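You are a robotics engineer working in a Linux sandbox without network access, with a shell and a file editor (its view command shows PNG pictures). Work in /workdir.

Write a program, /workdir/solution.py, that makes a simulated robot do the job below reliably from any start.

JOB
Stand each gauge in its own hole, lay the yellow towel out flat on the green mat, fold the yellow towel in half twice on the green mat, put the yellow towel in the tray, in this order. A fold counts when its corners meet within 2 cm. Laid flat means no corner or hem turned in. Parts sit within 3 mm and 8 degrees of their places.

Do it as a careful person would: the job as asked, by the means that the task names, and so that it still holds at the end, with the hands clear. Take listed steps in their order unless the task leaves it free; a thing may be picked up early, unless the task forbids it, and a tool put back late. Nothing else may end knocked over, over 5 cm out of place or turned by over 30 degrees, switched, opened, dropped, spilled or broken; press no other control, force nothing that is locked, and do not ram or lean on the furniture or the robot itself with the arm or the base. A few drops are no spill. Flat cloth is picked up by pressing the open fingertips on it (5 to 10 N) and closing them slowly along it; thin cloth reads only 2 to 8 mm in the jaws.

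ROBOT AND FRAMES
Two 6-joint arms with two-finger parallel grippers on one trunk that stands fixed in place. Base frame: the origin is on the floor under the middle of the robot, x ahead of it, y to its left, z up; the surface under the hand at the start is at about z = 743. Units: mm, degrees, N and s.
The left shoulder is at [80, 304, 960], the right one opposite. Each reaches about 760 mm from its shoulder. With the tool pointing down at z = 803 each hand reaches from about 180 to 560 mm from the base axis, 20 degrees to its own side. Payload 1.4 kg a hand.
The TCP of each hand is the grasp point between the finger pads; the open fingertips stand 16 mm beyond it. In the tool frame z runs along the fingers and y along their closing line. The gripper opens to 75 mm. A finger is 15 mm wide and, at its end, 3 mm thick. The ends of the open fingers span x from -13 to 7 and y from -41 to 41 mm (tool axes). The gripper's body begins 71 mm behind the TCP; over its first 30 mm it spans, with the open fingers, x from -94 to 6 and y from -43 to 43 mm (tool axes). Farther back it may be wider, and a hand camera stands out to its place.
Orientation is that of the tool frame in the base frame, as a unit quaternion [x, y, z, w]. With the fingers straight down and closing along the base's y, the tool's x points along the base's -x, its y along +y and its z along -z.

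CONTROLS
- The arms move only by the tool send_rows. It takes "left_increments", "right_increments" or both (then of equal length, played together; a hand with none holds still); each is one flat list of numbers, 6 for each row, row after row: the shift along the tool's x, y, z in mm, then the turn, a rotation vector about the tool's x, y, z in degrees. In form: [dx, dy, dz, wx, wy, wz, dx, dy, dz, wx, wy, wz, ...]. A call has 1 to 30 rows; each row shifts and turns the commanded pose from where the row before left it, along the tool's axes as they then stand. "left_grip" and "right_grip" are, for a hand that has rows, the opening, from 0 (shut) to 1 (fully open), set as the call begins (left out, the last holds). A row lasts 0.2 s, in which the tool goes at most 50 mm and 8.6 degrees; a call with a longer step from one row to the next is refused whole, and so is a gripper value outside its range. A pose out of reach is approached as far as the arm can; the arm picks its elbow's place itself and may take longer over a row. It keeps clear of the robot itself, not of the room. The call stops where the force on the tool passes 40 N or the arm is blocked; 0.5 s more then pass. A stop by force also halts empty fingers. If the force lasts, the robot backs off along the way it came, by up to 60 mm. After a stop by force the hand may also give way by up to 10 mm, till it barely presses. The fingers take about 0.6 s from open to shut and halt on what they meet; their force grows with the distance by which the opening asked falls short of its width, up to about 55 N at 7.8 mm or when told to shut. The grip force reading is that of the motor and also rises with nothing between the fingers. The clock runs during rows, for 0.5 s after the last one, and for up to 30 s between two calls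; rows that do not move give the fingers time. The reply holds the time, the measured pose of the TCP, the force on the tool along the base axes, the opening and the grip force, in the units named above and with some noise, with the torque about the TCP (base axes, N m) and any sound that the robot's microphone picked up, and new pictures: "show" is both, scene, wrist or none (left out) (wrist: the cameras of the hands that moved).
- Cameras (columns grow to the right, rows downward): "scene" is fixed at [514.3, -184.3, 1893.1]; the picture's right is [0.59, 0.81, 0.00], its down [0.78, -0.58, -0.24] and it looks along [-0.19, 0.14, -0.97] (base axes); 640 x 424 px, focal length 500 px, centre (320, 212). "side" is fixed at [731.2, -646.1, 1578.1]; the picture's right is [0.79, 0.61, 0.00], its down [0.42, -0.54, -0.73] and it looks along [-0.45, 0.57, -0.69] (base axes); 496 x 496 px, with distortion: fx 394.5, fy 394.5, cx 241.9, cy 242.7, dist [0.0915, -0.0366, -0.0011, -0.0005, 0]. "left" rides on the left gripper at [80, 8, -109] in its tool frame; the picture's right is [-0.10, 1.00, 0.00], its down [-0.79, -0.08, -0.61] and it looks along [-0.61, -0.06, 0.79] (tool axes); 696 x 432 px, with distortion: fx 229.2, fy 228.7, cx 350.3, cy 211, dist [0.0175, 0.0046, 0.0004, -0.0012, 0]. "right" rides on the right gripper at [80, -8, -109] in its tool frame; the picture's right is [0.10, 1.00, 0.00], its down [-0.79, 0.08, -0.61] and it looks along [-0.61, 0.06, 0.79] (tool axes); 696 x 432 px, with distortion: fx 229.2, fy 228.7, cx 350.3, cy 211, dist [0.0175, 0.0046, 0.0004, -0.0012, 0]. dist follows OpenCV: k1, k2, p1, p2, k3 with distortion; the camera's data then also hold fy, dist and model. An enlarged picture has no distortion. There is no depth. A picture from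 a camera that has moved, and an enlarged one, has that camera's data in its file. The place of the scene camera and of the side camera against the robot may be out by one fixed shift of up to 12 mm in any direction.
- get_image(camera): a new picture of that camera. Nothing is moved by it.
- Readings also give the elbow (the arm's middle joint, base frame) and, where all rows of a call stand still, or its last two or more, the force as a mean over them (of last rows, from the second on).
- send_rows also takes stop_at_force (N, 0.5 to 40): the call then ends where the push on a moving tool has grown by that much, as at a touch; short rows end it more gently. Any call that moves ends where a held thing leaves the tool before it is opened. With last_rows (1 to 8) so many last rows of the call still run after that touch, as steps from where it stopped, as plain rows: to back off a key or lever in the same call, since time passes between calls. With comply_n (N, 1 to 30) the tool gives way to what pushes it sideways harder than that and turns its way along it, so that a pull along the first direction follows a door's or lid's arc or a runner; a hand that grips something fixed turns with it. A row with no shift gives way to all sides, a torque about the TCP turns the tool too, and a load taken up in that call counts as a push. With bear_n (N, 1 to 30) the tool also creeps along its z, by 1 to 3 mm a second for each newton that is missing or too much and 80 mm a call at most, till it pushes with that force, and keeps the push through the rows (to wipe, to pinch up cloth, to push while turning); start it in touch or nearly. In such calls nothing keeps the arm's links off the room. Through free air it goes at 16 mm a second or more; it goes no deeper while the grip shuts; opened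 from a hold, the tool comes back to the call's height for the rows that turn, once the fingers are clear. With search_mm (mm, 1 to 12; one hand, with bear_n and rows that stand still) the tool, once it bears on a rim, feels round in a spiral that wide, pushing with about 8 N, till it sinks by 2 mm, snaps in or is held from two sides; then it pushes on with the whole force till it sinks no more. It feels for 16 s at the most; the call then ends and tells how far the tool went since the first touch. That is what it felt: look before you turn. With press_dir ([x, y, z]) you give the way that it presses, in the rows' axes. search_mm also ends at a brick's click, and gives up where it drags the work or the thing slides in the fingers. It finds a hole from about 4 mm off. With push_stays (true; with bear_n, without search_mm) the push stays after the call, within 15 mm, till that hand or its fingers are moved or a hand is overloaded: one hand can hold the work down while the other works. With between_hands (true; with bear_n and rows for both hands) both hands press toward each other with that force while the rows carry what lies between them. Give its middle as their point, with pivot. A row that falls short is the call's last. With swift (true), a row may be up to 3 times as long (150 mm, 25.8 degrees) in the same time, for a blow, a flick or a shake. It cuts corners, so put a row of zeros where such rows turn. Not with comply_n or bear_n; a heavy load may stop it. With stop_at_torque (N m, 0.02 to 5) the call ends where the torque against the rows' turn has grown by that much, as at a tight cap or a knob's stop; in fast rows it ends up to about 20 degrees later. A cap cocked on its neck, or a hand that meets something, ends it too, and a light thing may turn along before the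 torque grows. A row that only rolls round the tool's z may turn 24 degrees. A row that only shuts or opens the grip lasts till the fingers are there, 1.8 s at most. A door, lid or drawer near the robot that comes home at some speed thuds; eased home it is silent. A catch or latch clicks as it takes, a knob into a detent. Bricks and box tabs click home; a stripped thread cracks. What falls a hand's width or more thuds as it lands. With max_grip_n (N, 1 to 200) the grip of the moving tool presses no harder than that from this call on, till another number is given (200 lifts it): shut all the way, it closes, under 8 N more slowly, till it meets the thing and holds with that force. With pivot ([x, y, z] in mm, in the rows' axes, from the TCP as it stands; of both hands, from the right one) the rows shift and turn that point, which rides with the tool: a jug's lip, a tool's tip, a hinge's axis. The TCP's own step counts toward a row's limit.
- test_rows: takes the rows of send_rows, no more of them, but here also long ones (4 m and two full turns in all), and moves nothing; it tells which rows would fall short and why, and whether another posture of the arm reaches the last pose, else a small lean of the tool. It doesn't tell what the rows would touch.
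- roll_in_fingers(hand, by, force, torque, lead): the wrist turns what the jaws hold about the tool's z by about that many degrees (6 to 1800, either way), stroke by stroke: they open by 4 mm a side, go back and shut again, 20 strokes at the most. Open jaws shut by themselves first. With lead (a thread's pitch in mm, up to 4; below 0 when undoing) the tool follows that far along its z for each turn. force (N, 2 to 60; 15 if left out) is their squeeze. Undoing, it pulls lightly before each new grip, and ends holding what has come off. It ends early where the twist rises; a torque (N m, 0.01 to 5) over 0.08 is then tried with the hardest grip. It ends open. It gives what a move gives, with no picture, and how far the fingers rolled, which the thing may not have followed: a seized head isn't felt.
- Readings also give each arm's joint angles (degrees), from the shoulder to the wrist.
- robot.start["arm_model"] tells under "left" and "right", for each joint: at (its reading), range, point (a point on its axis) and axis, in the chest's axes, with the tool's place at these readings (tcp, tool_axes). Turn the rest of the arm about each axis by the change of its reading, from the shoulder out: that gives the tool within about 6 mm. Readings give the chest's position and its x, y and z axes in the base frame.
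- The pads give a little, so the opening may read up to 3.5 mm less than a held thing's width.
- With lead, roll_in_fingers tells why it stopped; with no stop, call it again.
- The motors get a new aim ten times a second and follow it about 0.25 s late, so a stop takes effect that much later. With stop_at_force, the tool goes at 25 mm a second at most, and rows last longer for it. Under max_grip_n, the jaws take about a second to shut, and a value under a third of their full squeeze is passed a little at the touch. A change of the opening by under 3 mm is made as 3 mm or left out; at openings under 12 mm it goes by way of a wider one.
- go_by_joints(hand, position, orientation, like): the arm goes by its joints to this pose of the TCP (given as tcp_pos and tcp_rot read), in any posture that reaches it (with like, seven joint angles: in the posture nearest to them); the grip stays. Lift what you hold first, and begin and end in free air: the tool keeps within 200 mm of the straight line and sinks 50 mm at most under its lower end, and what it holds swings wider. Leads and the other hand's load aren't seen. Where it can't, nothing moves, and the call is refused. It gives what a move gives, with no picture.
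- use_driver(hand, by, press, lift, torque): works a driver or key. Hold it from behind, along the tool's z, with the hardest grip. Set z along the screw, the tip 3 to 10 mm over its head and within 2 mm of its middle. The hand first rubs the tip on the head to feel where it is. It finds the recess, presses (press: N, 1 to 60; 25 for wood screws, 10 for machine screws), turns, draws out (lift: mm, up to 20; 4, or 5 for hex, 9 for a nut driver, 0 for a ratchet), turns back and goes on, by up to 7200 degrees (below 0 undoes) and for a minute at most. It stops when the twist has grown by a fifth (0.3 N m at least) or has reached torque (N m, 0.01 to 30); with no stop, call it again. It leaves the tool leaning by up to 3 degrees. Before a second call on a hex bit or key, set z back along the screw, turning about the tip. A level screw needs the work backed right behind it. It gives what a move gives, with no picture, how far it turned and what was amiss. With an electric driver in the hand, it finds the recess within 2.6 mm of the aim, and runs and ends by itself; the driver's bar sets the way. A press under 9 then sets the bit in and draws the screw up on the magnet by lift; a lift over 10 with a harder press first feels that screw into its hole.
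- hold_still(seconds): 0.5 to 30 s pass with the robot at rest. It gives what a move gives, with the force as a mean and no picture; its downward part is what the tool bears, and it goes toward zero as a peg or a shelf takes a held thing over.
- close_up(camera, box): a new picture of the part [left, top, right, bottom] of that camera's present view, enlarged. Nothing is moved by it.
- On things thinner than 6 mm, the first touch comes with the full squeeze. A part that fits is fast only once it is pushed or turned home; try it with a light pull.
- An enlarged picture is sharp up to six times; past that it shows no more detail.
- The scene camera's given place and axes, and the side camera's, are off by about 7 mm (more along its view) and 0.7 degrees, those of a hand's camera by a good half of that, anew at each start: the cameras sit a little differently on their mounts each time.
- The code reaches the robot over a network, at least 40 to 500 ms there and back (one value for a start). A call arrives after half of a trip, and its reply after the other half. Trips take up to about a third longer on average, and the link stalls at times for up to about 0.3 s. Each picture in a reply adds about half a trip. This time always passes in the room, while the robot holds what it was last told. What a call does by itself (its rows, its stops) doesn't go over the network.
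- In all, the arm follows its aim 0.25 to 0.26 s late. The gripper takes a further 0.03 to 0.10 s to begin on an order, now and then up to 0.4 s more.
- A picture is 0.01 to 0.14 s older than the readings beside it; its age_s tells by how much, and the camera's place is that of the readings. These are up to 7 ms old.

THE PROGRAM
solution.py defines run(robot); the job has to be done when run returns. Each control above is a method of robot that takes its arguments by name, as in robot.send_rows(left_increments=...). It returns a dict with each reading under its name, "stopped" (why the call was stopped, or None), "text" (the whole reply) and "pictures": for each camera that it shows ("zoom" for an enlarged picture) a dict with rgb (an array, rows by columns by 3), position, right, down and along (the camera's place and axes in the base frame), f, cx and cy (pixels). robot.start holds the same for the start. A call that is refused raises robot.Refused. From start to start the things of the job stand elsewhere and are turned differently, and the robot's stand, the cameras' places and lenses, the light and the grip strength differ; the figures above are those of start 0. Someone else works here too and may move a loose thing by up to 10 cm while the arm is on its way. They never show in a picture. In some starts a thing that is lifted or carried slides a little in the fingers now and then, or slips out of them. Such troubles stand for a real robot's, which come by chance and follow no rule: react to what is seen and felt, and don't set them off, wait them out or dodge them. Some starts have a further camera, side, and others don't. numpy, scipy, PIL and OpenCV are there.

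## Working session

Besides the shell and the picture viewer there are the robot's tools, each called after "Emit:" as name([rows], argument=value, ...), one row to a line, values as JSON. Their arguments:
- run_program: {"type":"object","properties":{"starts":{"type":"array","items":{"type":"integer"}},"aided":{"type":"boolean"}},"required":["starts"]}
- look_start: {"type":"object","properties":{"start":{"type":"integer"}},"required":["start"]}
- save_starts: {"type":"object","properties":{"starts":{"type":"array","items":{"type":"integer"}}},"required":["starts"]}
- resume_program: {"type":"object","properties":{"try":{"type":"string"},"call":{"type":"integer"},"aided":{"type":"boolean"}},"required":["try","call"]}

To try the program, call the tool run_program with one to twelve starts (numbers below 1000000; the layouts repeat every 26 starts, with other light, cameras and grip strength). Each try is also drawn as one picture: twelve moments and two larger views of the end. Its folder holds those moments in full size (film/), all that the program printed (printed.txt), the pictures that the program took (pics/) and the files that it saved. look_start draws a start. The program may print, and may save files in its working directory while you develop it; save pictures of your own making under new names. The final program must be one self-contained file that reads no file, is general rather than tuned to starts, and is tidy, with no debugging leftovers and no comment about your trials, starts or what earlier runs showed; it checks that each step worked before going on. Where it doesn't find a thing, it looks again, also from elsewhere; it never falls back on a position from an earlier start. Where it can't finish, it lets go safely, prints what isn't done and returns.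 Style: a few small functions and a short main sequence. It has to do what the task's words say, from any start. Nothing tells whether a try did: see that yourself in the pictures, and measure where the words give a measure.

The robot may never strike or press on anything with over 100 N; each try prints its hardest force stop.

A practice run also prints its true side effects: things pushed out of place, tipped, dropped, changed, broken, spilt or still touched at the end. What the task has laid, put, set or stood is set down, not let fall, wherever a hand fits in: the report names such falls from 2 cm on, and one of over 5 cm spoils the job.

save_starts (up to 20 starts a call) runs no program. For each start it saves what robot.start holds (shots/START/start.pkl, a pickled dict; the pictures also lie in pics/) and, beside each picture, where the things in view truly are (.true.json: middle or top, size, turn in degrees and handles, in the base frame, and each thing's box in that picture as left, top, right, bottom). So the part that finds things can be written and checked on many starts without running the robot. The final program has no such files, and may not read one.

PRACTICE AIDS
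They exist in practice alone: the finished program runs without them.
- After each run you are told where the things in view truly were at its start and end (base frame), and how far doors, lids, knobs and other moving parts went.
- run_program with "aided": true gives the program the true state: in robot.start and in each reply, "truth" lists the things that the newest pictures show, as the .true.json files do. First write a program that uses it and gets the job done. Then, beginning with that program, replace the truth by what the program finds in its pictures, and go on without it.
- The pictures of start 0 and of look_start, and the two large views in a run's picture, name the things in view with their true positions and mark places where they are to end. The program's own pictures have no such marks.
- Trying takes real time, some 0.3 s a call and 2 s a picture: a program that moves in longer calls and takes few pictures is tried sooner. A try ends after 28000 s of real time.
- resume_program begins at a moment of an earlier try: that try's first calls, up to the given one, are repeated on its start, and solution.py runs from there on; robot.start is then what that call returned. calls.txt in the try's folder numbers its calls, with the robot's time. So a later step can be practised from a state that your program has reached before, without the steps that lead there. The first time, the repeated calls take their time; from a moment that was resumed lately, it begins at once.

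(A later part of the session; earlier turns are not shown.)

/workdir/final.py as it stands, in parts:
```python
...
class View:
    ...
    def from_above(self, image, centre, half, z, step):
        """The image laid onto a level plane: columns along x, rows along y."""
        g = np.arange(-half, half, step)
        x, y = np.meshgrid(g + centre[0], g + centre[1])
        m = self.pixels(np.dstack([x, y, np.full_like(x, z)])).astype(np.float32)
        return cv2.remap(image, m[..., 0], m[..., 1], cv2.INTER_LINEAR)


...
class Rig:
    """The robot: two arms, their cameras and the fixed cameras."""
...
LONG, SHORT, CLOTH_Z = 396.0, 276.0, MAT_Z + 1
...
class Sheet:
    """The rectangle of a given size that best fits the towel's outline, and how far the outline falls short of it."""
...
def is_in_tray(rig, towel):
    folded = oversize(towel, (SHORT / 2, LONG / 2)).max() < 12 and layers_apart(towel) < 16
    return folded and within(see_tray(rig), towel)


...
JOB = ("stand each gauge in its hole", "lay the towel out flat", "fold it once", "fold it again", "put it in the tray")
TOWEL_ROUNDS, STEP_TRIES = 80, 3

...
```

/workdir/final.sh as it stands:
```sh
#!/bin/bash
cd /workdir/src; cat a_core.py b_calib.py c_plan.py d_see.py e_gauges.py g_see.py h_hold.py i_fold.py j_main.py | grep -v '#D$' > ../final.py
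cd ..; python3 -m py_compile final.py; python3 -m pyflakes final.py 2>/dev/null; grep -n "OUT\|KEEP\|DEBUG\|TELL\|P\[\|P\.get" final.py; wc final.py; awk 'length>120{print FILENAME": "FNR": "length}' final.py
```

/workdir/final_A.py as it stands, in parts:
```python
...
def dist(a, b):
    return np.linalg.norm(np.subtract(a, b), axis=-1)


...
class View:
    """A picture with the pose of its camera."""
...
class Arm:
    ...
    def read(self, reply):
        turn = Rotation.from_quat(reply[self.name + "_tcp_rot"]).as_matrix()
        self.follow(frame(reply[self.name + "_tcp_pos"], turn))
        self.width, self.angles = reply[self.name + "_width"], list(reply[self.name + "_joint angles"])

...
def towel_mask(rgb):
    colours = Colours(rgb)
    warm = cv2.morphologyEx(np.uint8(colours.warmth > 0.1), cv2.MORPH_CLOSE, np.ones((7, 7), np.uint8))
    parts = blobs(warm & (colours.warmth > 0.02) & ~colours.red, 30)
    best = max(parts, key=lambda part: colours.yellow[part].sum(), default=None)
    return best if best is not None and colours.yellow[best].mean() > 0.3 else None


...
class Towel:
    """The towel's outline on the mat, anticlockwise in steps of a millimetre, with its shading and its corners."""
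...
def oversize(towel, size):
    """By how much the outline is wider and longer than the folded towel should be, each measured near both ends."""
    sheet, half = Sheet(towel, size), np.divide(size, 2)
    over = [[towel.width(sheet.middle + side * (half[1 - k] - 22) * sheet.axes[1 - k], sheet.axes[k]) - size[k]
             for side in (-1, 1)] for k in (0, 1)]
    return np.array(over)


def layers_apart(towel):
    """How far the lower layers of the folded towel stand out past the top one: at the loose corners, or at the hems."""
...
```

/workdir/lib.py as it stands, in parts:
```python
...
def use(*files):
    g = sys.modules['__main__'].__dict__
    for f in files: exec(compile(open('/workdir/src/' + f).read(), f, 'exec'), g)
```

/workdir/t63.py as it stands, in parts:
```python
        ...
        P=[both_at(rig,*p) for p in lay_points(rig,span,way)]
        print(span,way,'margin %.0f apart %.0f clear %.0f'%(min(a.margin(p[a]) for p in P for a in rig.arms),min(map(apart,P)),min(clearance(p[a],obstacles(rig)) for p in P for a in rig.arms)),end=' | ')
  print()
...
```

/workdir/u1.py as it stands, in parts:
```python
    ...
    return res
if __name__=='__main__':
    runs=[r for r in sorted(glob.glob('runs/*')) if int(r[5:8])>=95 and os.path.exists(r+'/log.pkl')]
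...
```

Emit:
run_program(starts=[1000,1001,1002,1003,1004,1005,1006,1007,1008,1009,1010,1011], aided=false)

```text
start 1000: the program ran to its end; ended at 554 s after 328 calls; force stops 0; side effects: none; picture: runs/129_start1000/film.png
truly, at the start (base frame, mm): oak block middle [630.0, 251.0, 755.0], turned 26.0 degrees; sixteen millimetre gauge middle [374.0, 349.0, 771.0], turned -33.0 degrees; twenty millimetre gauge middle [452.0, 225.0, 771.0], turned 160.0 degrees; twenty-four millimetre gauge middle [309.0, 231.0, 771.0], turned -170.0 degrees; twenty-eight millimetre gauge middle [315.0, 293.0, 771.0], turned 52.0 degrees; thirty-two millimetre gauge middle [614.0, 417.0, 771.0], turned 157.0 degrees; thirty-six millimetre gauge middle [436.0, 389.0, 771.0], turned 73.0 degrees; forty millimetre gauge middle [428.0, 306.0, 771.0], turned 161.0 degrees; yellow towel middle [393.0, -248.0, 763.0], its own corners [[365.0, -280.0, 744.0], [418.0, -367.0, 769.0], [447.0, -268.0, 744.0], [372.0, -128.0, 744.0]], 25% lying open; green mat top [555.0, -100.0, 743.0], turned -90.0 degrees; tray top [470.0, -485.0, 744.0], turned -90.0 degrees; tray middle [470.0, -485.0, 755.0], turned -90.0 degrees
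truly, at the end (base frame, mm): oak block middle [630.0, 251.0, 755.0], turned 26.0 degrees; sixteen millimetre gauge middle [694.0, 255.0, 783.0], turned -14.0 degrees; twenty millimetre gauge middle [660.0, 239.0, 783.0], turned -170.0 degrees; twenty-four millimetre gauge middle [625.0, 221.0, 783.0], turned -79.0 degrees; twenty-eight millimetre gauge middle [588.0, 203.0, 783.0], turned 102.0 degrees; thirty-two millimetre gauge middle [663.0, 295.0, 783.0], turned 147.0 degrees; thirty-six millimetre gauge middle [620.0, 274.0, 783.0], turned 53.0 degrees; forty millimetre gauge middle [576.0, 252.0, 783.0], turned 161.0 degrees; yellow towel middle [442.0, -490.0, 748.0], its own corners [[510.0, -405.0, 752.0], [512.0, -399.0, 751.0], [508.0, -398.0, 750.0], [508.0, -399.0, 748.0]], 26% lying open; green mat top [555.0, -100.0, 743.0], turned -90.0 degrees; tray top [470.0, -485.0, 744.0], turned -90.0 degrees; tray middle [470.0, -485.0, 755.0], turned -90.0 degrees
The job is done.

start 1001: the program ran to its end; ended at 1137 s after 544 calls; force stops 0; side effects: none; picture: runs/129_start1001/film.png
truly, at the start (base frame, mm): oak block middle [553.0, 317.0, 755.0], turned 92.0 degrees; sixteen millimetre gauge middle [440.0, 242.0, 771.0], turned -73.0 degrees; twenty millimetre gauge middle [310.0, 320.0, 771.0], turned 160.0 degrees; twenty-four millimetre gauge middle [392.0, 318.0, 771.0], turned 79.0 degrees; twenty-eight millimetre gauge middle [457.0, 431.0, 771.0], turned -36.0 degrees; thirty-two millimetre gauge middle [310.0, 250.0, 771.0], turned 96.0 degrees; thirty-six millimetre gauge middle [358.0, 398.0, 771.0], turned -135.0 degrees; forty millimetre gauge middle [450.0, 342.0, 771.0], turned 140.0 degrees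; yellow towel middle [435.0, -195.0, 763.0], its own corners [[442.0, -240.0, 744.0], [541.0, -229.0, 744.0], [540.0, -217.0, 744.0], [363.0, -87.0, 744.0]], 27% lying open; green mat top [555.0, -50.0, 743.0], turned -90.0 degrees; tray top [470.0, -435.0, 744.0], turned -90.0 degrees
truly, at the end (base frame, mm): oak block middle [553.0, 317.0, 755.0], turned 92.0 degrees; sixteen millimetre gauge middle [575.0, 377.0, 783.0], turned -53.0 degrees; twenty millimetre gauge middle [576.0, 340.0, 783.0], turned 80.0 degrees; twenty-four millimetre gauge middle [577.0, 301.0, 783.0], turned 49.0 degrees; twenty-eight millimetre gauge middle [579.0, 260.0, 783.0], turned -66.0 degrees; thirty-two millimetre gauge middle [526.0, 366.0, 783.0], turned 135.0 degrees; thirty-six millimetre gauge middle [528.0, 318.0, 783.0], turned -132.0 degrees; forty millimetre gauge middle [529.0, 269.0, 783.0], turned 129.0 degrees; yellow towel middle [443.0, -440.0, 748.0], its own corners [[511.0, -350.0, 752.0], [510.0, -351.0, 756.0], [509.0, -349.0, 745.0], [506.0, -351.0, 750.0]], 25% lying open; green mat top [555.0, -50.0, 743.0], turned -90.0 degrees; tray top [470.0, -435.0, 744.0], turned -90.0 degrees; tray middle [470.0, -435.0, 755.0], turned -90.0 degrees
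Looking again: the fingers missed gauge 36.
The job is done.

start 1002: the program ran to its end; ended at 4487 s after 1933 calls; force stops 0; side effects: none; picture: runs/129_start1002/film.png
truly, at the start (base frame, mm): oak block middle [480.0, 310.0, 755.0], turned -90.0 degrees; sixteen millimetre gauge middle [331.0, 239.0, 771.0], turned 147.0 degrees; twenty millimetre gauge middle [354.0, 301.0, 771.0], turned -41.0 degrees; twenty-four millimetre gauge middle [447.0, 463.0, 771.0], turned -56.0 degrees; twenty-eight millimetre gauge middle [229.0, 248.0, 771.0], turned -18.0 degrees; thirty-two millimetre gauge middle [360.0, 461.0, 771.0], turned -87.0 degrees; thirty-six millimetre gauge middle [217.0, 347.0, 771.0], turned -41.0 degrees; forty millimetre gauge middle [287.0, 422.0, 771.0], turned 168.0 degrees; yellow towel middle [275.0, -215.0, 760.0], its own corners [[267.0, -260.0, 744.0], [363.0, -304.0, 771.0], [371.0, -223.0, 744.0], [193.0, -87.0, 743.0]], 30% lying open; green mat top [455.0, -50.0, 743.0], turned -90.0 degrees; tray top [370.0, -435.0, 744.0], turned -90.0 degrees
truly, at the end (base frame, mm): oak block middle [480.0, 310.0, 755.0], turned -90.0 degrees; sixteen millimetre gauge middle [456.0, 251.0, 783.0], turned 156.0 degrees; twenty millimetre gauge middle [456.0, 287.0, 783.0], turned 29.0 degrees; twenty-four millimetre gauge middle [455.0, 327.0, 783.0], turned -106.0 degrees; twenty-eight millimetre gauge middle [456.0, 368.0, 783.0], turned 113.0 degrees; thirty-two millimetre gauge middle [505.0, 260.0, 783.0], turned -118.0 degrees; thirty-six millimetre gauge middle [504.0, 308.0, 783.0], turned 5.0 degrees; forty millimetre gauge middle [504.0, 358.0, 783.0], turned 129.0 degrees; yellow towel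 middle [396.0, -170.0, 748.0], its own corners [[510.0, -330.0, 777.0], [511.0, -331.0, 776.0], [402.0, 34.0, 744.0], [393.0, 14.0, 746.0]], 51% lying open; green mat top [455.0, -50.0, 743.0], turned -90.0 degrees; tray top [370.0, -435.0, 744.0], turned -90.0 degrees; tray middle [370.0, -435.0, 755.0], turned -90.0 degrees
Starting the towel over: the step to fold it again has not held.
Starting the towel over: the step to fold it again has not held.
Starting the towel over: the step to fold it once has not held.
Looking again: the fingers missed the towel.
Starting the towel over: the step to fold it again has not held.
Starting the towel over: the step to fold it again has not held.
Starting the towel over: the step to fold it again has not held.
Looking again: stopped in row 30 (left hand): the arm was blocked (arm near the other arm).
Stopped: the towel would not take its shape. Not done: fold it once, fold it again, put it in the tray.

start 1003: the program ran to its end; ended at 1579 s after 686 calls; force stops 0; side effects: none; picture: runs/129_start1003/film.png
truly, at the start (base frame, mm): oak block middle [641.0, 312.0, 755.0], turned -149.0 degrees; sixteen millimetre gauge middle [409.0, 396.0, 771.0], turned 61.0 degrees; twenty millimetre gauge middle [343.0, 198.0, 771.0], turned 134.0 degrees; twenty-four millimetre gauge middle [461.0, 402.0, 771.0], turned -132.0 degrees; twenty-eight millimetre gauge middle [320.0, 360.0, 771.0], turned 30.0 degrees; thirty-two millimetre gauge middle [397.0, 245.0, 771.0], turned -168.0 degrees; thirty-six millimetre gauge middle [464.0, 263.0, 771.0], turned -72.0 degrees; forty millimetre gauge middle [571.0, 440.0, 771.0], turned -113.0 degrees; yellow towel middle [341.0, -259.0, 761.0],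 its own corners [[319.0, -291.0, 744.0], [315.0, -402.0, 784.0], [371.0, -271.0, 779.0], [273.0, -161.0, 747.0]], 29% lying open; green mat top [555.0, -100.0, 743.0], turned -90.0 degrees; tray top [470.0, -485.0, 744.0], turned -90.0 degrees; tray middle [470.0, -485.0, 755.0], turned -90.0 degrees
truly, at the end (base frame, mm): oak block middle [641.0, 312.0, 755.0], turned -149.0 degrees; sixteen millimetre gauge middle [578.0, 302.0, 783.0], turned 71.0 degrees; twenty millimetre gauge middle [609.0, 321.0, 783.0], turned -177.0 degrees; twenty-four millimetre gauge middle [643.0, 341.0, 783.0], turned -140.0 degrees; twenty-eight millimetre gauge middle [678.0, 362.0, 783.0], turned -20.0 degrees; thirty-two millimetre gauge middle [610.0, 265.0, 783.0], turned -158.0 degrees; thirty-six millimetre gauge middle [651.0, 290.0, 783.0], turned -72.0 degrees; forty millimetre gauge middle [694.0, 315.0, 783.0], turned -113.0 degrees; yellow towel middle [436.0, -487.0, 748.0], its own corners [[503.0, -398.0, 746.0], [502.0, -397.0, 745.0], [500.0, -399.0, 757.0], [501.0, -395.0, 747.0]], 25% lying open; green mat top [555.0, -100.0, 743.0], turned -90.0 degrees; tray top [470.0, -485.0, 744.0], turned -90.0 degrees; tray middle [470.0, -485.0, 755.0], turned -90.0 degrees
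The job is done.

start 1004: the program ran to its end; ended at 1849 s after 876 calls; force stops 0; side effects: none; picture: runs/129_start1004/film.png
truly, at the start (base frame, mm): oak block middle [639.0, 259.0, 755.0], turned 136.0 degrees; sixteen millimetre gauge middle [361.0, 229.0, 771.0], turned -38.0 degrees; twenty millimetre gauge middle [303.0, 198.0, 771.0], turned 21.0 degrees; twenty-four millimetre gauge middle [476.0, 416.0, 771.0], turned 136.0 degrees; twenty-eight millimetre gauge middle [528.0, 446.0, 771.0], turned -130.0 degrees; thirty-two millimetre gauge middle [425.0, 320.0, 771.0], turned 65.0 degrees; thirty-six millimetre gauge middle [412.0, 209.0, 771.0], turned 164.0 degrees; forty millimetre gauge middle [487.0, 249.0, 771.0], turned -88.0 degrees; yellow towel middle [377.0, -183.0, 764.0], its own corners [[352.0, -234.0, 744.0], [488.0, -223.0, 750.0], [464.0, -162.0, 744.0], [279.0, -76.0, 741.0]], 27% lying open; green mat top [555.0, -100.0, 743.0], turned -90.0 degrees; tray top [470.0, -485.0, 744.0], turned -90.0 degrees
truly, at the end (base frame, mm): oak block middle [639.0, 259.0, 755.0], turned 136.0 degrees; sixteen millimetre gauge middle [614.0, 317.0, 783.0], turned -68.0 degrees; twenty millimetre gauge middle [641.0, 291.0, 783.0], turned 31.0 degrees; twenty-four millimetre gauge middle [668.0, 264.0, 783.0], turned 136.0 degrees; twenty-eight millimetre gauge middle [697.0, 236.0, 783.0], turned -140.0 degrees; thirty-two millimetre gauge middle [586.0, 276.0, 783.0], turned 65.0 degrees; thirty-six millimetre gauge middle [620.0, 243.0, 783.0], turned 153.0 degrees; forty millimetre gauge middle [655.0, 208.0, 783.0], turned -88.0 degrees; yellow towel middle [441.0, -488.0, 748.0], its own corners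 [[499.0, -397.0, 745.0], [499.0, -396.0, 752.0], [506.0, -393.0, 756.0], [499.0, -399.0, 764.0]], 26% lying open; green mat top [555.0, -100.0, 743.0], turned -90.0 degrees; tray top [470.0, -485.0, 744.0], turned -90.0 degrees; tray middle [470.0, -485.0, 755.0], turned -90.0 degrees
Starting the towel over: the step to put it in the tray has not held.
Starting the towel over: the step to put it in the tray has not held.
The job is done.

start 1005: the program ran to its end; ended at 1257 s after 615 calls; force stops 0; side effects: none; picture: runs/129_start1005/film.png
truly, at the start (base frame, mm): oak block middle [550.0, 379.0, 755.0], turned 5.0 degrees; sixteen millimetre gauge middle [303.0, 321.0, 771.0], turned 169.0 degrees; twenty millimetre gauge middle [479.0, 287.0, 771.0], turned 136.0 degrees; twenty-four millimetre gauge middle [335.0, 502.0, 771.0], turned 30.0 degrees; twenty-eight millimetre gauge middle [250.0, 307.0, 771.0], turned -156.0 degrees; thirty-two millimetre gauge middle [575.0, 277.0, 771.0], turned 25.0 degrees; thirty-six millimetre gauge middle [224.0, 382.0, 771.0], turned -24.0 degrees; forty millimetre gauge middle [352.0, 406.0, 771.0], turned -81.0 degrees; yellow towel middle [295.0, -172.0, 764.0], its own corners [[267.0, -184.0, 744.0], [298.0, -278.0, 768.0], [289.0, -227.0, 779.0], [191.0, -38.0, 744.0]], 28% lying open; green mat top [455.0, 0.0, 743.0], turned -90.0 degrees; tray top [370.0, -385.0, 744.0], turned -90.0 degrees
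truly, at the end (base frame, mm): oak block middle [550.0, 379.0, 755.0], turned 5.0 degrees; sixteen millimetre gauge middle [610.0, 360.0, 783.0], turned 129.0 degrees; twenty millimetre gauge middle [574.0, 357.0, 783.0], turned 146.0 degrees; twenty-four millimetre gauge middle [535.0, 353.0, 783.0], turned 0.0 degrees; twenty-eight millimetre gauge middle [494.0, 350.0, 783.0], turned 143.0 degrees; thirty-two millimetre gauge middle [597.0, 408.0, 783.0], turned 36.0 degrees; thirty-six millimetre gauge middle [549.0, 404.0, 783.0], turned 51.0 degrees; forty millimetre gauge middle [499.0, 399.0, 783.0], turned -81.0 degrees; yellow towel middle [402.0, -388.0, 748.0], its own corners [[471.0, -299.0, 751.0], [469.0, -300.0, 758.0], [470.0, -302.0, 745.0], [474.0, -299.0, 746.0]], 26% lying open; green mat top [455.0, 0.0, 743.0], turned -90.0 degrees; tray top [370.0, -385.0, 744.0], turned -90.0 degrees; tray middle [370.0, -385.0, 755.0], turned -90.0 degrees
Looking again: gauge 36 would not go into its hole.
The job is done.

start 1006: the program ran to its end; ended at 3923 s after 1657 calls; force stops 0; side effects: none; picture: runs/129_start1006/film.png
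truly, at the start (base frame, mm): oak block middle [654.0, 356.0, 755.0], turned 4.0 degrees; sixteen millimetre gauge middle [326.0, 376.0, 771.0], turned -113.0 degrees; twenty millimetre gauge middle [506.0, 305.0, 771.0], turned 110.0 degrees; twenty-four millimetre gauge middle [402.0, 252.0, 771.0], turned 33.0 degrees; twenty-eight millimetre gauge middle [395.0, 340.0, 771.0], turned 58.0 degrees; thirty-two millimetre gauge middle [411.0, 416.0, 771.0], turned 69.0 degrees; thirty-six millimetre gauge middle [311.0, 284.0, 771.0], turned -136.0 degrees; forty millimetre gauge middle [575.0, 499.0, 771.0], turned -34.0 degrees; yellow towel middle [402.0, -143.0, 766.0], its own corners [[401.0, -181.0, 744.0], [500.0, -185.0, 784.0], [496.0, -116.0, 744.0], [310.0, -54.0, 744.0]], 23% lying open; green mat top [555.0, -50.0, 743.0], turned -90.0 degrees; tray top [470.0, -435.0, 744.0], turned -90.0 degrees
truly, at the end (base frame, mm): oak block middle [651.0, 356.0, 755.0], turned 3.0 degrees; sixteen millimetre gauge middle [712.0, 335.0, 783.0], turned -163.0 degrees; twenty millimetre gauge middle [675.0, 333.0, 783.0], turned 119.0 degrees; twenty-four millimetre gauge middle [635.0, 331.0, 783.0], turned 34.0 degrees; twenty-eight millimetre gauge middle [594.0, 329.0, 783.0], turned 59.0 degrees; thirty-two millimetre gauge middle [699.0, 384.0, 783.0], turned 59.0 degrees; thirty-six millimetre gauge middle [651.0, 381.0, 783.0], turned -176.0 degrees; forty millimetre gauge middle [601.0, 378.0, 783.0], turned -53.0 degrees; yellow towel middle [444.0, -430.0, 748.0], its own corners [[503.0, -338.0, 758.0], [505.0, -336.0, 753.0], [511.0, -341.0, 746.0], [509.0, -340.0, 745.0]], 25% lying open; green mat top [555.0, -50.0, 743.0], turned -90.0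 degrees; tray top [470.0, -435.0, 744.0], turned -90.0 degrees; tray middle [470.0, -435.0, 755.0], turned -90.0 degrees
Starting the towel over: the step to put it in the tray has not held.
Starting the towel over: the step to put it in the tray has not held.
Starting the towel over: the step to fold it again has not held.
The job is done.

start 1007: the program ran to its end; ended at 748 s after 427 calls; force stops 0; side effects: none; picture: runs/129_start1007/film.png
truly, at the start (base frame, mm): oak block middle [602.0, 281.0, 755.0], turned -19.0 degrees; sixteen millimetre gauge middle [362.0, 372.0, 771.0], turned 145.0 degrees; twenty millimetre gauge middle [465.0, 163.0, 771.0], turned -115.0 degrees; twenty-four millimetre gauge middle [549.0, 158.0, 771.0], turned -159.0 degrees; twenty-eight millimetre gauge middle [358.0, 247.0, 771.0], turned 152.0 degrees; thirty-two millimetre gauge middle [295.0, 219.0, 771.0], turned -92.0 degrees; thirty-six millimetre gauge middle [412.0, 197.0, 771.0], turned 1.0 degrees; forty millimetre gauge middle [616.0, 154.0, 771.0], turned -11.0 degrees; yellow towel middle [363.0, -211.0, 762.0], its own corners [[369.0, -260.0, 744.0], [465.0, -249.0, 744.0], [446.0, -249.0, 749.0], [289.0, -58.0, 744.0]], 31% lying open; green mat top [555.0, -150.0, 743.0], turned -90.0 degrees; tray top [470.0, -535.0, 744.0], turned -90.0 degrees
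truly, at the end (base frame, mm): oak block middle [602.0, 281.0, 755.0], turned -19.0 degrees; sixteen millimetre gauge middle [649.0, 239.0, 783.0], turned 125.0 degrees; twenty millimetre gauge middle [614.0, 251.0, 783.0], turned -124.0 degrees; twenty-four millimetre gauge middle [577.0, 264.0, 783.0], turned -169.0 degrees; twenty-eight millimetre gauge middle [538.0, 277.0, 783.0], turned 143.0 degrees; thirty-two millimetre gauge middle [656.0, 288.0, 783.0], turned -26.0 degrees; thirty-six millimetre gauge middle [611.0, 304.0, 783.0], turned 11.0 degrees; forty millimetre gauge middle [564.0, 320.0, 783.0], turned -1.0 degrees; yellow towel middle [447.0, -534.0, 748.0], its own corners [[520.0, -445.0, 751.0], [514.0, -449.0, 759.0], [513.0, -449.0, 745.0], [513.0, -448.0, 748.0]], 26% lying open; green mat top [555.0, -150.0, 743.0], turned -90.0 degrees; tray top [470.0, -535.0, 744.0], turned -90.0 degrees; tray middle [470.0, -535.0, 755.0], turned -90.0 degrees
Looking again: the fingers missed gauge 32.
The job is done.

start 1008: the program ran to its end; ended at 671 s after 354 calls; force stops 0; side effects: none; picture: runs/129_start1008/film.png
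truly, at the start (base frame, mm): oak block middle [712.0, 334.0, 755.0], turned 16.0 degrees; sixteen millimetre gauge middle [353.0, 384.0, 771.0], turned 157.0 degrees; twenty millimetre gauge middle [357.0, 318.0, 771.0], turned 133.0 degrees; twenty-four millimetre gauge middle [567.0, 433.0, 771.0], turned -64.0 degrees; twenty-eight millimetre gauge middle [503.0, 395.0, 771.0], turned -7.0 degrees; thirty-two millimetre gauge middle [360.0, 442.0, 771.0], turned -31.0 degrees; thirty-six millimetre gauge middle [410.0, 261.0, 771.0], turned 115.0 degrees; forty millimetre gauge middle [487.0, 273.0, 771.0], turned -135.0 degrees; yellow towel middle [409.0, -160.0, 763.0], its own corners [[421.0, -202.0, 744.0], [522.0, -185.0, 744.0], [536.0, -138.0, 744.0], [307.0, -67.0, 744.0]], 29% lying open; green mat top [555.0, -50.0, 743.0], turned -90.0 degrees; tray top [470.0, -435.0, 744.0], turned -90.0 degrees; tray middle [470.0, -435.0, 755.0], turned -90.0 degrees
truly, at the end (base frame, mm): oak block middle [671.0, 332.0, 755.0], turned 20.0 degrees; sixteen millimetre gauge middle [735.0, 330.0, 783.0], turned 178.0 degrees; twenty millimetre gauge middle [700.0, 317.0, 783.0], turned 124.0 degrees; twenty-four millimetre gauge middle [664.0, 304.0, 783.0], turned -54.0 degrees; twenty-eight millimetre gauge middle [625.0, 289.0, 783.0], turned 3.0 degrees; thirty-two millimetre gauge middle [710.0, 373.0, 783.0], turned -43.0 degrees; thirty-six millimetre gauge middle [665.0, 356.0, 783.0], turned 126.0 degrees; forty millimetre gauge middle [618.0, 339.0, 783.0], turned -134.0 degrees; yellow towel middle [454.0, -439.0, 748.0], its own corners [[520.0, -348.0, 749.0], [520.0, -350.0, 750.0], [523.0, -350.0, 752.0], [523.0, -355.0, 754.0]], 26%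 lying open; green mat top [555.0, -50.0, 743.0], turned -90.0 degrees; tray top [470.0, -435.0, 744.0], turned -90.0 degrees; tray middle [470.0, -435.0, 755.0], turned -90.0 degrees
The job is done.

start 1009: the program ran to its end; ended at 1497 s after 692 calls; force stops 0; side effects: none; picture: runs/129_start1009/film.png
truly, at the start (base frame, mm): oak block middle [641.0, 298.0, 755.0], turned -139.0 degrees; sixteen millimetre gauge middle [316.0, 264.0, 771.0], turned 17.0 degrees; twenty millimetre gauge middle [375.0, 238.0, 771.0], turned -155.0 degrees; twenty-four millimetre gauge middle [466.0, 347.0, 771.0], turned -46.0 degrees; twenty-eight millimetre gauge middle [422.0, 399.0, 771.0], turned -29.0 degrees; thirty-two millimetre gauge middle [458.0, 259.0, 771.0], turned -6.0 degrees; thirty-six millimetre gauge middle [374.0, 339.0, 771.0], turned 162.0 degrees; forty millimetre gauge middle [275.0, 338.0, 771.0], turned -12.0 degrees; yellow towel middle [305.0, -127.0, 764.0], its own corners [[293.0, -176.0, 748.0], [398.0, -192.0, 744.0], [414.0, -125.0, 744.0], [266.0, -23.0, 744.0]], 27% lying open; green mat top [505.0, -50.0, 743.0], turned -90.0 degrees; tray top [420.0, -435.0, 744.0], turned -90.0 degrees; tray middle [420.0, -435.0, 755.0], turned -90.0 degrees
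truly, at the end (base frame, mm): oak block middle [638.0, 298.0, 755.0], turned -138.0 degrees; sixteen millimetre gauge middle [577.0, 276.0, 783.0], turned 78.0 degrees; twenty millimetre gauge middle [605.0, 301.0, 783.0], turned -115.0 degrees; twenty-four millimetre gauge middle [634.0, 327.0, 783.0], turned -76.0 degrees; twenty-eight millimetre gauge middle [664.0, 354.0, 783.0], turned -39.0 degrees; thirty-two millimetre gauge middle [617.0, 246.0, 783.0], turned -5.0 degrees; thirty-six millimetre gauge middle [652.0, 278.0, 783.0], turned 151.0 degrees; forty millimetre gauge middle [689.0, 311.0, 783.0], turned -81.0 degrees; yellow towel middle [405.0, -440.0, 748.0], its own corners [[472.0, -353.0, 756.0], [472.0, -347.0, 755.0], [470.0, -351.0, 750.0], [470.0, -351.0, 748.0]], 25% lying open; green mat top [505.0, -50.0, 743.0], turned -90.0 degrees; tray top [420.0, -435.0, 744.0], turned -90.0 degrees; tray middle [420.0, -435.0, 755.0], turned -90.0 degrees
The job is done.

start 1010: the program ran to its end; ended at 753 s after 393 calls; force stops 0; side effects: none; picture: runs/129_start1010/film.png
truly, at the start (base frame, mm): oak block middle [550.0, 321.0, 755.0], turned -159.0 degrees; sixteen millimetre gauge middle [337.0, 336.0, 771.0], turned -86.0 degrees; twenty millimetre gauge middle [267.0, 456.0, 771.0], turned 85.0 degrees; twenty-four millimetre gauge middle [511.0, 461.0, 771.0], turned 112.0 degrees; twenty-eight millimetre gauge middle [400.0, 309.0, 771.0], turned -157.0 degrees; thirty-two millimetre gauge middle [388.0, 229.0, 771.0], turned -91.0 degrees; thirty-six millimetre gauge middle [222.0, 383.0, 771.0], turned 133.0 degrees; forty millimetre gauge middle [285.0, 285.0, 771.0], turned 21.0 degrees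; yellow towel middle [277.0, -191.0, 767.0], its own corners [[254.0, -233.0, 744.0], [335.0, -275.0, 772.0], [363.0, -218.0, 744.0], [239.0, -61.0, 744.0]], 25% lying open; green mat top [455.0, -50.0, 743.0], turned -90.0 degrees; tray top [370.0, -435.0, 744.0], turned -90.0 degrees
truly, at the end (base frame, mm): oak block middle [550.0, 321.0, 755.0], turned -159.0 degrees; sixteen millimetre gauge middle [486.0, 322.0, 783.0], turned -77.0 degrees; twenty millimetre gauge middle [520.0, 336.0, 783.0], turned 45.0 degrees; twenty-four millimetre gauge middle [557.0, 349.0, 783.0], turned 112.0 degrees; twenty-eight millimetre gauge middle [595.0, 364.0, 783.0], turned -148.0 degrees; thirty-two millimetre gauge middle [511.0, 280.0, 783.0], turned -81.0 degrees; thirty-six millimetre gauge middle [556.0, 297.0, 783.0], turned -168.0 degrees; forty millimetre gauge middle [603.0, 314.0, 783.0], turned 71.0 degrees; yellow towel middle [404.0, -432.0, 748.0], its own corners [[464.0, -334.0, 755.0], [467.0, -354.0, 760.0], [477.0, -345.0, 745.0], [471.0, -346.0, 754.0]], 26% lying open; green mat top [455.0, -50.0, 743.0], turned -90.0 degrees; tray top [370.0, -435.0, 744.0], turned -90.0 degrees; tray middle [370.0, -435.0, 755.0], turned -90.0 degrees
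Looking again: gauge 36 would not go into its hole.
The job is done.

start 1011: the program ran to its end; ended at 863 s after 410 calls; force stops 0; side effects: none; picture: runs/129_start1011/film.png
truly, at the start (base frame, mm): oak block middle [568.0, 266.0, 755.0], turned 87.0 degrees; sixteen millimetre gauge middle [384.0, 198.0, 771.0], turned -172.0 degrees; twenty millimetre gauge middle [386.0, 322.0, 771.0], turned -122.0 degrees; twenty-four millimetre gauge middle [328.0, 260.0, 771.0], turned 106.0 degrees; twenty-eight millimetre gauge middle [392.0, 251.0, 771.0], turned 43.0 degrees; thirty-two millimetre gauge middle [470.0, 313.0, 771.0], turned -13.0 degrees; thirty-six millimetre gauge middle [487.0, 420.0, 771.0], turned -60.0 degrees; forty millimetre gauge middle [330.0, 315.0, 771.0], turned -19.0 degrees; yellow towel middle [325.0, -245.0, 761.0], its own corners [[323.0, -290.0, 744.0], [423.0, -296.0, 744.0], [457.0, -248.0, 744.0], [264.0, -126.0, 730.0]], 29% lying open; green mat top [555.0, -100.0, 743.0], turned -90.0 degrees; tray top [470.0, -485.0, 744.0], turned -90.0 degrees
truly, at the end (base frame, mm): oak block middle [568.0, 266.0, 755.0], turned 87.0 degrees; sixteen millimetre gauge middle [594.0, 324.0, 783.0], turned -152.0 degrees; twenty millimetre gauge middle [593.0, 287.0, 783.0], turned 169.0 degrees; twenty-four millimetre gauge middle [590.0, 248.0, 783.0], turned 126.0 degrees; twenty-eight millimetre gauge middle [588.0, 208.0, 783.0], turned 31.0 degrees; thirty-two millimetre gauge middle [544.0, 318.0, 783.0], turned -13.0 degrees; thirty-six millimetre gauge middle [542.0, 270.0, 783.0], turned -81.0 degrees; forty millimetre gauge middle [540.0, 220.0, 783.0], turned -39.0 degrees;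 yellow towel middle [447.0, -489.0, 748.0], its own corners [[514.0, -397.0, 749.0], [513.0, -399.0, 754.0], [509.0, -399.0, 745.0], [510.0, -399.0, 747.0]], 27% lying open; green mat top [555.0, -100.0, 743.0], turned -90.0 degrees; tray top [470.0, -485.0, 744.0], turned -90.0 degrees; tray middle [470.0, -485.0, 755.0], turned -90.0 degrees
The job is done.
```

```bash
cd /workdir && cat > v129.py <<'E'
import numpy as np, json, glob, cv2, itertools, os
exec(open('final_A.py').read())
E={1000:[[510,-405,752],[512,-399,751],[508,-398,750],[508,-399,748]],1001:[[511,-350,752],[510,-351,756],[509,-349,745],[506,-351,750]],
1003:[[503,-398,746],[502,-397,745],[500,-399,757],[501,-395,747]],1004:[[499,-397,745],[499,-396,752],[506,-393,756],[499,-399,764]],
1005:[[471,-299,751],[469,-300,758],[470,-302,745],[474,-299,746]],1006:[[503,-338,758],[505,-336,753],[511,-341,746],[509,-340,745]],
1007:[[520,-445,751],[514,-449,759],[513,-449,745],[513,-448,748]],1008:[[520,-348,749],[520,-350,750],[523,-350,752],[523,-355,754]],
1009:[[472,-353,756],[472,-347,755],[470,-351,750],[470,-351,748]],1010:[[464,-334,755],[467,-354,760],[477,-345,745],[471,-346,754]],
1011:[[514,-397,749],[513,-399,754],[509,-399,745],[510,-399,747]]}
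def load(f):
    d=json.load(open(f[:-4]+'.json')); d['rgb']=cv2.imread(f)[...,::-1].copy(); return View(d)
if __name__=='__main__':
  for s,c in E.items():
    c=np.array(c,float); D=dist(c[:,None],c).max(); D2=dist(c[:,None,:2],c[:,:2]).max()
    fs=sorted(glob.glob(f'runs/129_start{s}/pics/*zoom*.png'),key=lambda f:int(os.path.basename(f).split('_')[0]))
    try:
        v=load(fs[-1]); t=Towel('scene',v,towel_mask(v.rgb)); print(s,round(D,1),round(D2,1),'apart',round(layers_apart(t),1),oversize(t,(138,198)).ravel().round(1),len(fs))
    except Exception as e: print(s,round(D,1),repr(e),fs[-2:])
E
python3 v129.py; ls runs/129_start1000/pics | tail -8; cat runs/129_start1000/pics/$(ls runs/129_start1000/pics | grep json | tail -1) | head -c 600; for s in 1000 1002 1006 1003; do echo; stat -c '%y' runs/129_start$s/printed.txt; done
```

```text
1000 7.5 7.3 apart 5.8 [-0.5  2.9 -2.4 -6.6] 92
1001 11.2 5.1 apart 4.2 [ 0.3  0.9  0.4 -4.6] 128
1003 12.3 4.1 apart 6.6 [1.5 1.3 3.4 3.4] 134
1004 19.1 9.2 apart 10.7 [-0.6  2.2 -2.  -2.4] 164
1005 13.2 5.1 apart 6.0 [ 2.6  3.6  2.2 -1. ] 152
1006 14.7 8.5 apart 7.1 [ 2.   3.9 -4.4 -3.6] 278
1007 14.0 8.1 apart 9.2 [-0.2  4.6 -3.4  2.6] 122
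1008 9.1 7.6 apart 14.9 [1.7 2.2 0.4 1.2] 102
1009 8.5 6.0 apart 5.7 [1.  1.2 2.  0.4] 136
1010 20.8 20.2 apart 13.2 [-0.9  0.1 -4.7  2.1] 113
1011 9.8 5.4 apart 4.3 [1.5 3.6 2.3 0. ] 106
360_zoom.json
360_zoom.png
371_zoom.json
371_zoom.png
372_zoom.json
372_zoom.png
373_scene.json
373_scene.png
{"position": [676.2, -385.6, 1844.2], "right": [0.6873, 0.7264, 0.0], "down": [0.6617, -0.6261, -0.4125], "along": [-0.2996, 0.2835, -0.911], "f": 439.5, "cx": 320.0, "cy": 212.0, "age_s": 0.075}
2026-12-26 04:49:38.249907315 +0000

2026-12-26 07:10:30.508763302 +0000

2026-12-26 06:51:22.750215407 +0000

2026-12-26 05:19:50.617983758 +0000
```

```bash
cd /workdir && python3 - <<'E'
def sub(f,a,b):
    f='/workdir/src/'+f; s=open(f).read(); assert s.count(a)==1,(f,a,s.count(a)); open(f,'w').write(s.replace(a,b))
sub('i_fold.py','.max() < 12 and layers_apart(towel) < 16','.max() < 12 and layers_apart(towel) < 12.5')
sub('j_main.py','TOWEL_ROUNDS, STEP_TRIES = 80, 3','TOWEL_ROUNDS, STEP_TRIES = 140, 3')
E
./final.sh >/dev/null; cp final.py final_B.py; diff final_A.py final_B.py
cp final_B.py solution.py; cat >> solution.py <<E


import time
class OutOfTime(Exception): pass
whole_job, plain_ask = run, Rig.ask
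def timed_ask(rig, control, **arguments):
    if time.time() > $(date -d '07:53:30' +%s): raise OutOfTime
    return plain_ask(rig, control, **arguments)
Rig.ask = timed_ask
def run(robot):
    try: whole_job(robot)
    except OutOfTime: print("Cut short by the wall-clock stop of this try: job not done.")
E
python3 -m py_compile solution.py && tail -11 solution.py
cat > m129.py <<'E'
import sys
from v129 import *
def stages(d):
    n=sorted(int(os.path.basename(f).split('_')[0]) for f in glob.glob(d+'/pics/*zoom.png'))
    name=lambda k: glob.glob(f'{d}/pics/*{k}_zoom.png') and [f for f in glob.glob(f'{d}/pics/*_zoom.png') if int(os.path.basename(f).split('_')[0])==k][0]
    high=lambda k: json.load(open(name(k)[:-4]+'.json'))['position'][2]>1400
    return [name(k) for k in n[-40:] if k-1 in n and k+1 not in n and high(k) and high(k-1)][-4:]
def strip(d):
    out=[]
    for i,f in enumerate(stages(d)):
        v=load(f); t=Towel('scene',v,towel_mask(v.rgb)); half=(235,235,150,150)[i]
        im=v.from_above(v.rgb,t.middle,half,CLOTH_Z,half/160)[:320,:320,::-1].copy()
        cv2.putText(im,d[-4:],(3,14),0,0.5,(255,255,255),1); out.append(im)
        if i==0: s=Sheet(t,(SHORT,LONG)); print(d[-4:],'flat: open %.3f short'%t.open,s.short.round(0),end=' ')
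        if i==1: print('half',oversize(t,(138,396)).ravel().round(0),end=' ')
        if i==2: print('quarter',oversize(t,(138,198)).ravel().round(0),'apart %.0f'%layers_apart(t))
    return np.hstack(out)
if __name__=='__main__':
    R=[strip(f'runs/129_start{s}') for s in E]
    for k in range(3): cv2.imwrite(f'v/fin{k}.png',np.vstack(R[4*k:4*k+4]))
E
(nice python3 m129.py > m129.txt 2>&1 &)
```

```text
2036c2036
<     folded = oversize(towel, (SHORT / 2, LONG / 2)).max() < 12 and layers_apart(towel) < 16
---
>     folded = oversize(towel, (SHORT / 2, LONG / 2)).max() < 12 and layers_apart(towel) < 12.5
2043c2043
< TOWEL_ROUNDS, STEP_TRIES = 80, 3
---
> TOWEL_ROUNDS, STEP_TRIES = 140, 3

import time
class OutOfTime(Exception): pass
whole_job, plain_ask = run, Rig.ask
def timed_ask(rig, control, **arguments):
    if time.time() > 1798271610: raise OutOfTime
    return plain_ask(rig, control, **arguments)
Rig.ask = timed_ask
def run(robot):
    try: whole_job(robot)
    except OutOfTime: print("Cut short by the wall-clock stop of this try: job not done.")
```

Emit:
run_program(starts=[1012], aided=false)

```text
start 1012: the program ran to its end; ended at 1055 s after 448 calls; force stops 0; side effects: none; picture: runs/130_start1012/film.png
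truly, at the start (base frame, mm): oak block middle [618.0, 367.0, 755.0], turned 105.0 degrees; sixteen millimetre gauge middle [373.0, 470.0, 771.0], turned 168.0 degrees; twenty millimetre gauge middle [250.0, 310.0, 771.0], turned -94.0 degrees; twenty-four millimetre gauge middle [446.0, 297.0, 771.0], turned -175.0 degrees; twenty-eight millimetre gauge middle [326.0, 430.0, 771.0], turned 32.0 degrees; thirty-two millimetre gauge middle [449.0, 438.0, 771.0], turned -175.0 degrees; thirty-six millimetre gauge middle [324.0, 341.0, 771.0], turned 141.0 degrees; forty millimetre gauge middle [391.0, 397.0, 771.0], turned 87.0 degrees; yellow towel middle [326.0, -134.0, 765.0], its own corners [[309.0, -179.0, 744.0], [405.0, -208.0, 744.0], [421.0, -183.0, 744.0], [280.0, -5.0, 744.0]], 26% lying open; green mat top [505.0, 0.0, 743.0], turned -90.0 degrees; tray top [420.0, -385.0, 744.0], turned -90.0 degrees; tray middle [420.0, -385.0, 755.0], turned -90.0 degrees
truly, at the end (base frame, mm): oak block middle [618.0, 367.0, 755.0], turned 104.0 degrees; sixteen millimetre gauge middle [627.0, 431.0, 783.0], turned -172.0 degrees; twenty millimetre gauge middle [635.0, 395.0, 783.0], turned -34.0 degrees; twenty-four millimetre gauge middle [645.0, 357.0, 783.0], turned 175.0 degrees; twenty-eight millimetre gauge middle [655.0, 317.0, 783.0], turned -9.0 degrees; thirty-two millimetre gauge middle [581.0, 409.0, 783.0], turned 175.0 degrees; thirty-six millimetre gauge middle [593.0, 363.0, 783.0], turned 131.0 degrees; forty millimetre gauge middle [605.0, 314.0, 783.0], turned 77.0 degrees; yellow towel middle [397.0, -47.0, 746.0], its own corners [[284.0, 161.0, 756.0], [543.0, 111.0, 764.0], [490.0, -259.0, 744.0], [294.0, -189.0, 744.0]], 90% lying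 open; green mat top [505.0, 0.0, 743.0], turned -90.0 degrees; tray top [420.0, -385.0, 744.0], turned -90.0 degrees; tray middle [420.0, -385.0, 755.0], turned -90.0 degrees
Starting the towel over: the step to put it in the tray has not held.
Cut short by the wall-clock stop of this try: job not done.
```

```bash
cd /workdir && cp final_B.py solution.py && python3 -m py_compile solution.py && tail -4 solution.py && cat m129.txt
```

```text
        with suppress(Failed):
            rig.swing({arm: parked(arm) for arm in rig.arms})
    else:
        print("The job is done.")
1000 flat: open 0.978 short [5. 4. 4. 4.] half [ -5.   2. -14.  -6.] quarter [3. 4. 1. 1.] apart 5
1001 flat: open 0.985 short [4. 6. 9. 1.] half [ -3.  -1.  -4. -11.] quarter [ 2.  2. -1. -1.] apart 5
1003 flat: open 0.997 short [3. 5. 3. 5.] half [-1.  1. -8. -4.] quarter [2. 1. 1. 1.] apart 6
1004 flat: open 0.982 short [5. 5. 7. 7.] half [ -6.   1. -11. -15.] quarter [ 2.  3.  0. -3.] apart 8
1005 flat: open 1.001 short [0. 1. 3. 5.] half [-2. -7. -4. -9.] quarter [3. 3. 3. 4.] apart 5
1006 flat: open 1.004 short [ 0.  4. -1.  6.] half [ 6.  2. -1.  8.] quarter [6. 5. 9. 9.] apart 4
1007 flat: open 1.003 short [6. 4. 7. 5.] half [ 0.  1. -5.  1.] quarter [3. 4. 5. 5.] apart 9
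1008 flat: open 1.002 short [2. 1. 7. 4.] half [-1.  1. -7.  1.] quarter [3. 1. 2. 1.] apart 5
1009 flat: open 0.985 short [5. 4. 5. 8.] half [-3. -0. -4. -3.] quarter [ 2. -1.  6.  5.] apart 6
1010 flat: open 0.972 short [ 7.  6. 12.  5.] half [ -1.  -1. -11. -11.] quarter [1. 2. 3. 2.] apart 8
1011 flat: open 0.993 short [5. 5. 4. 6.] half [-1.  0. -8. -2.] quarter [2. 5. 3. 2.] apart 5
```

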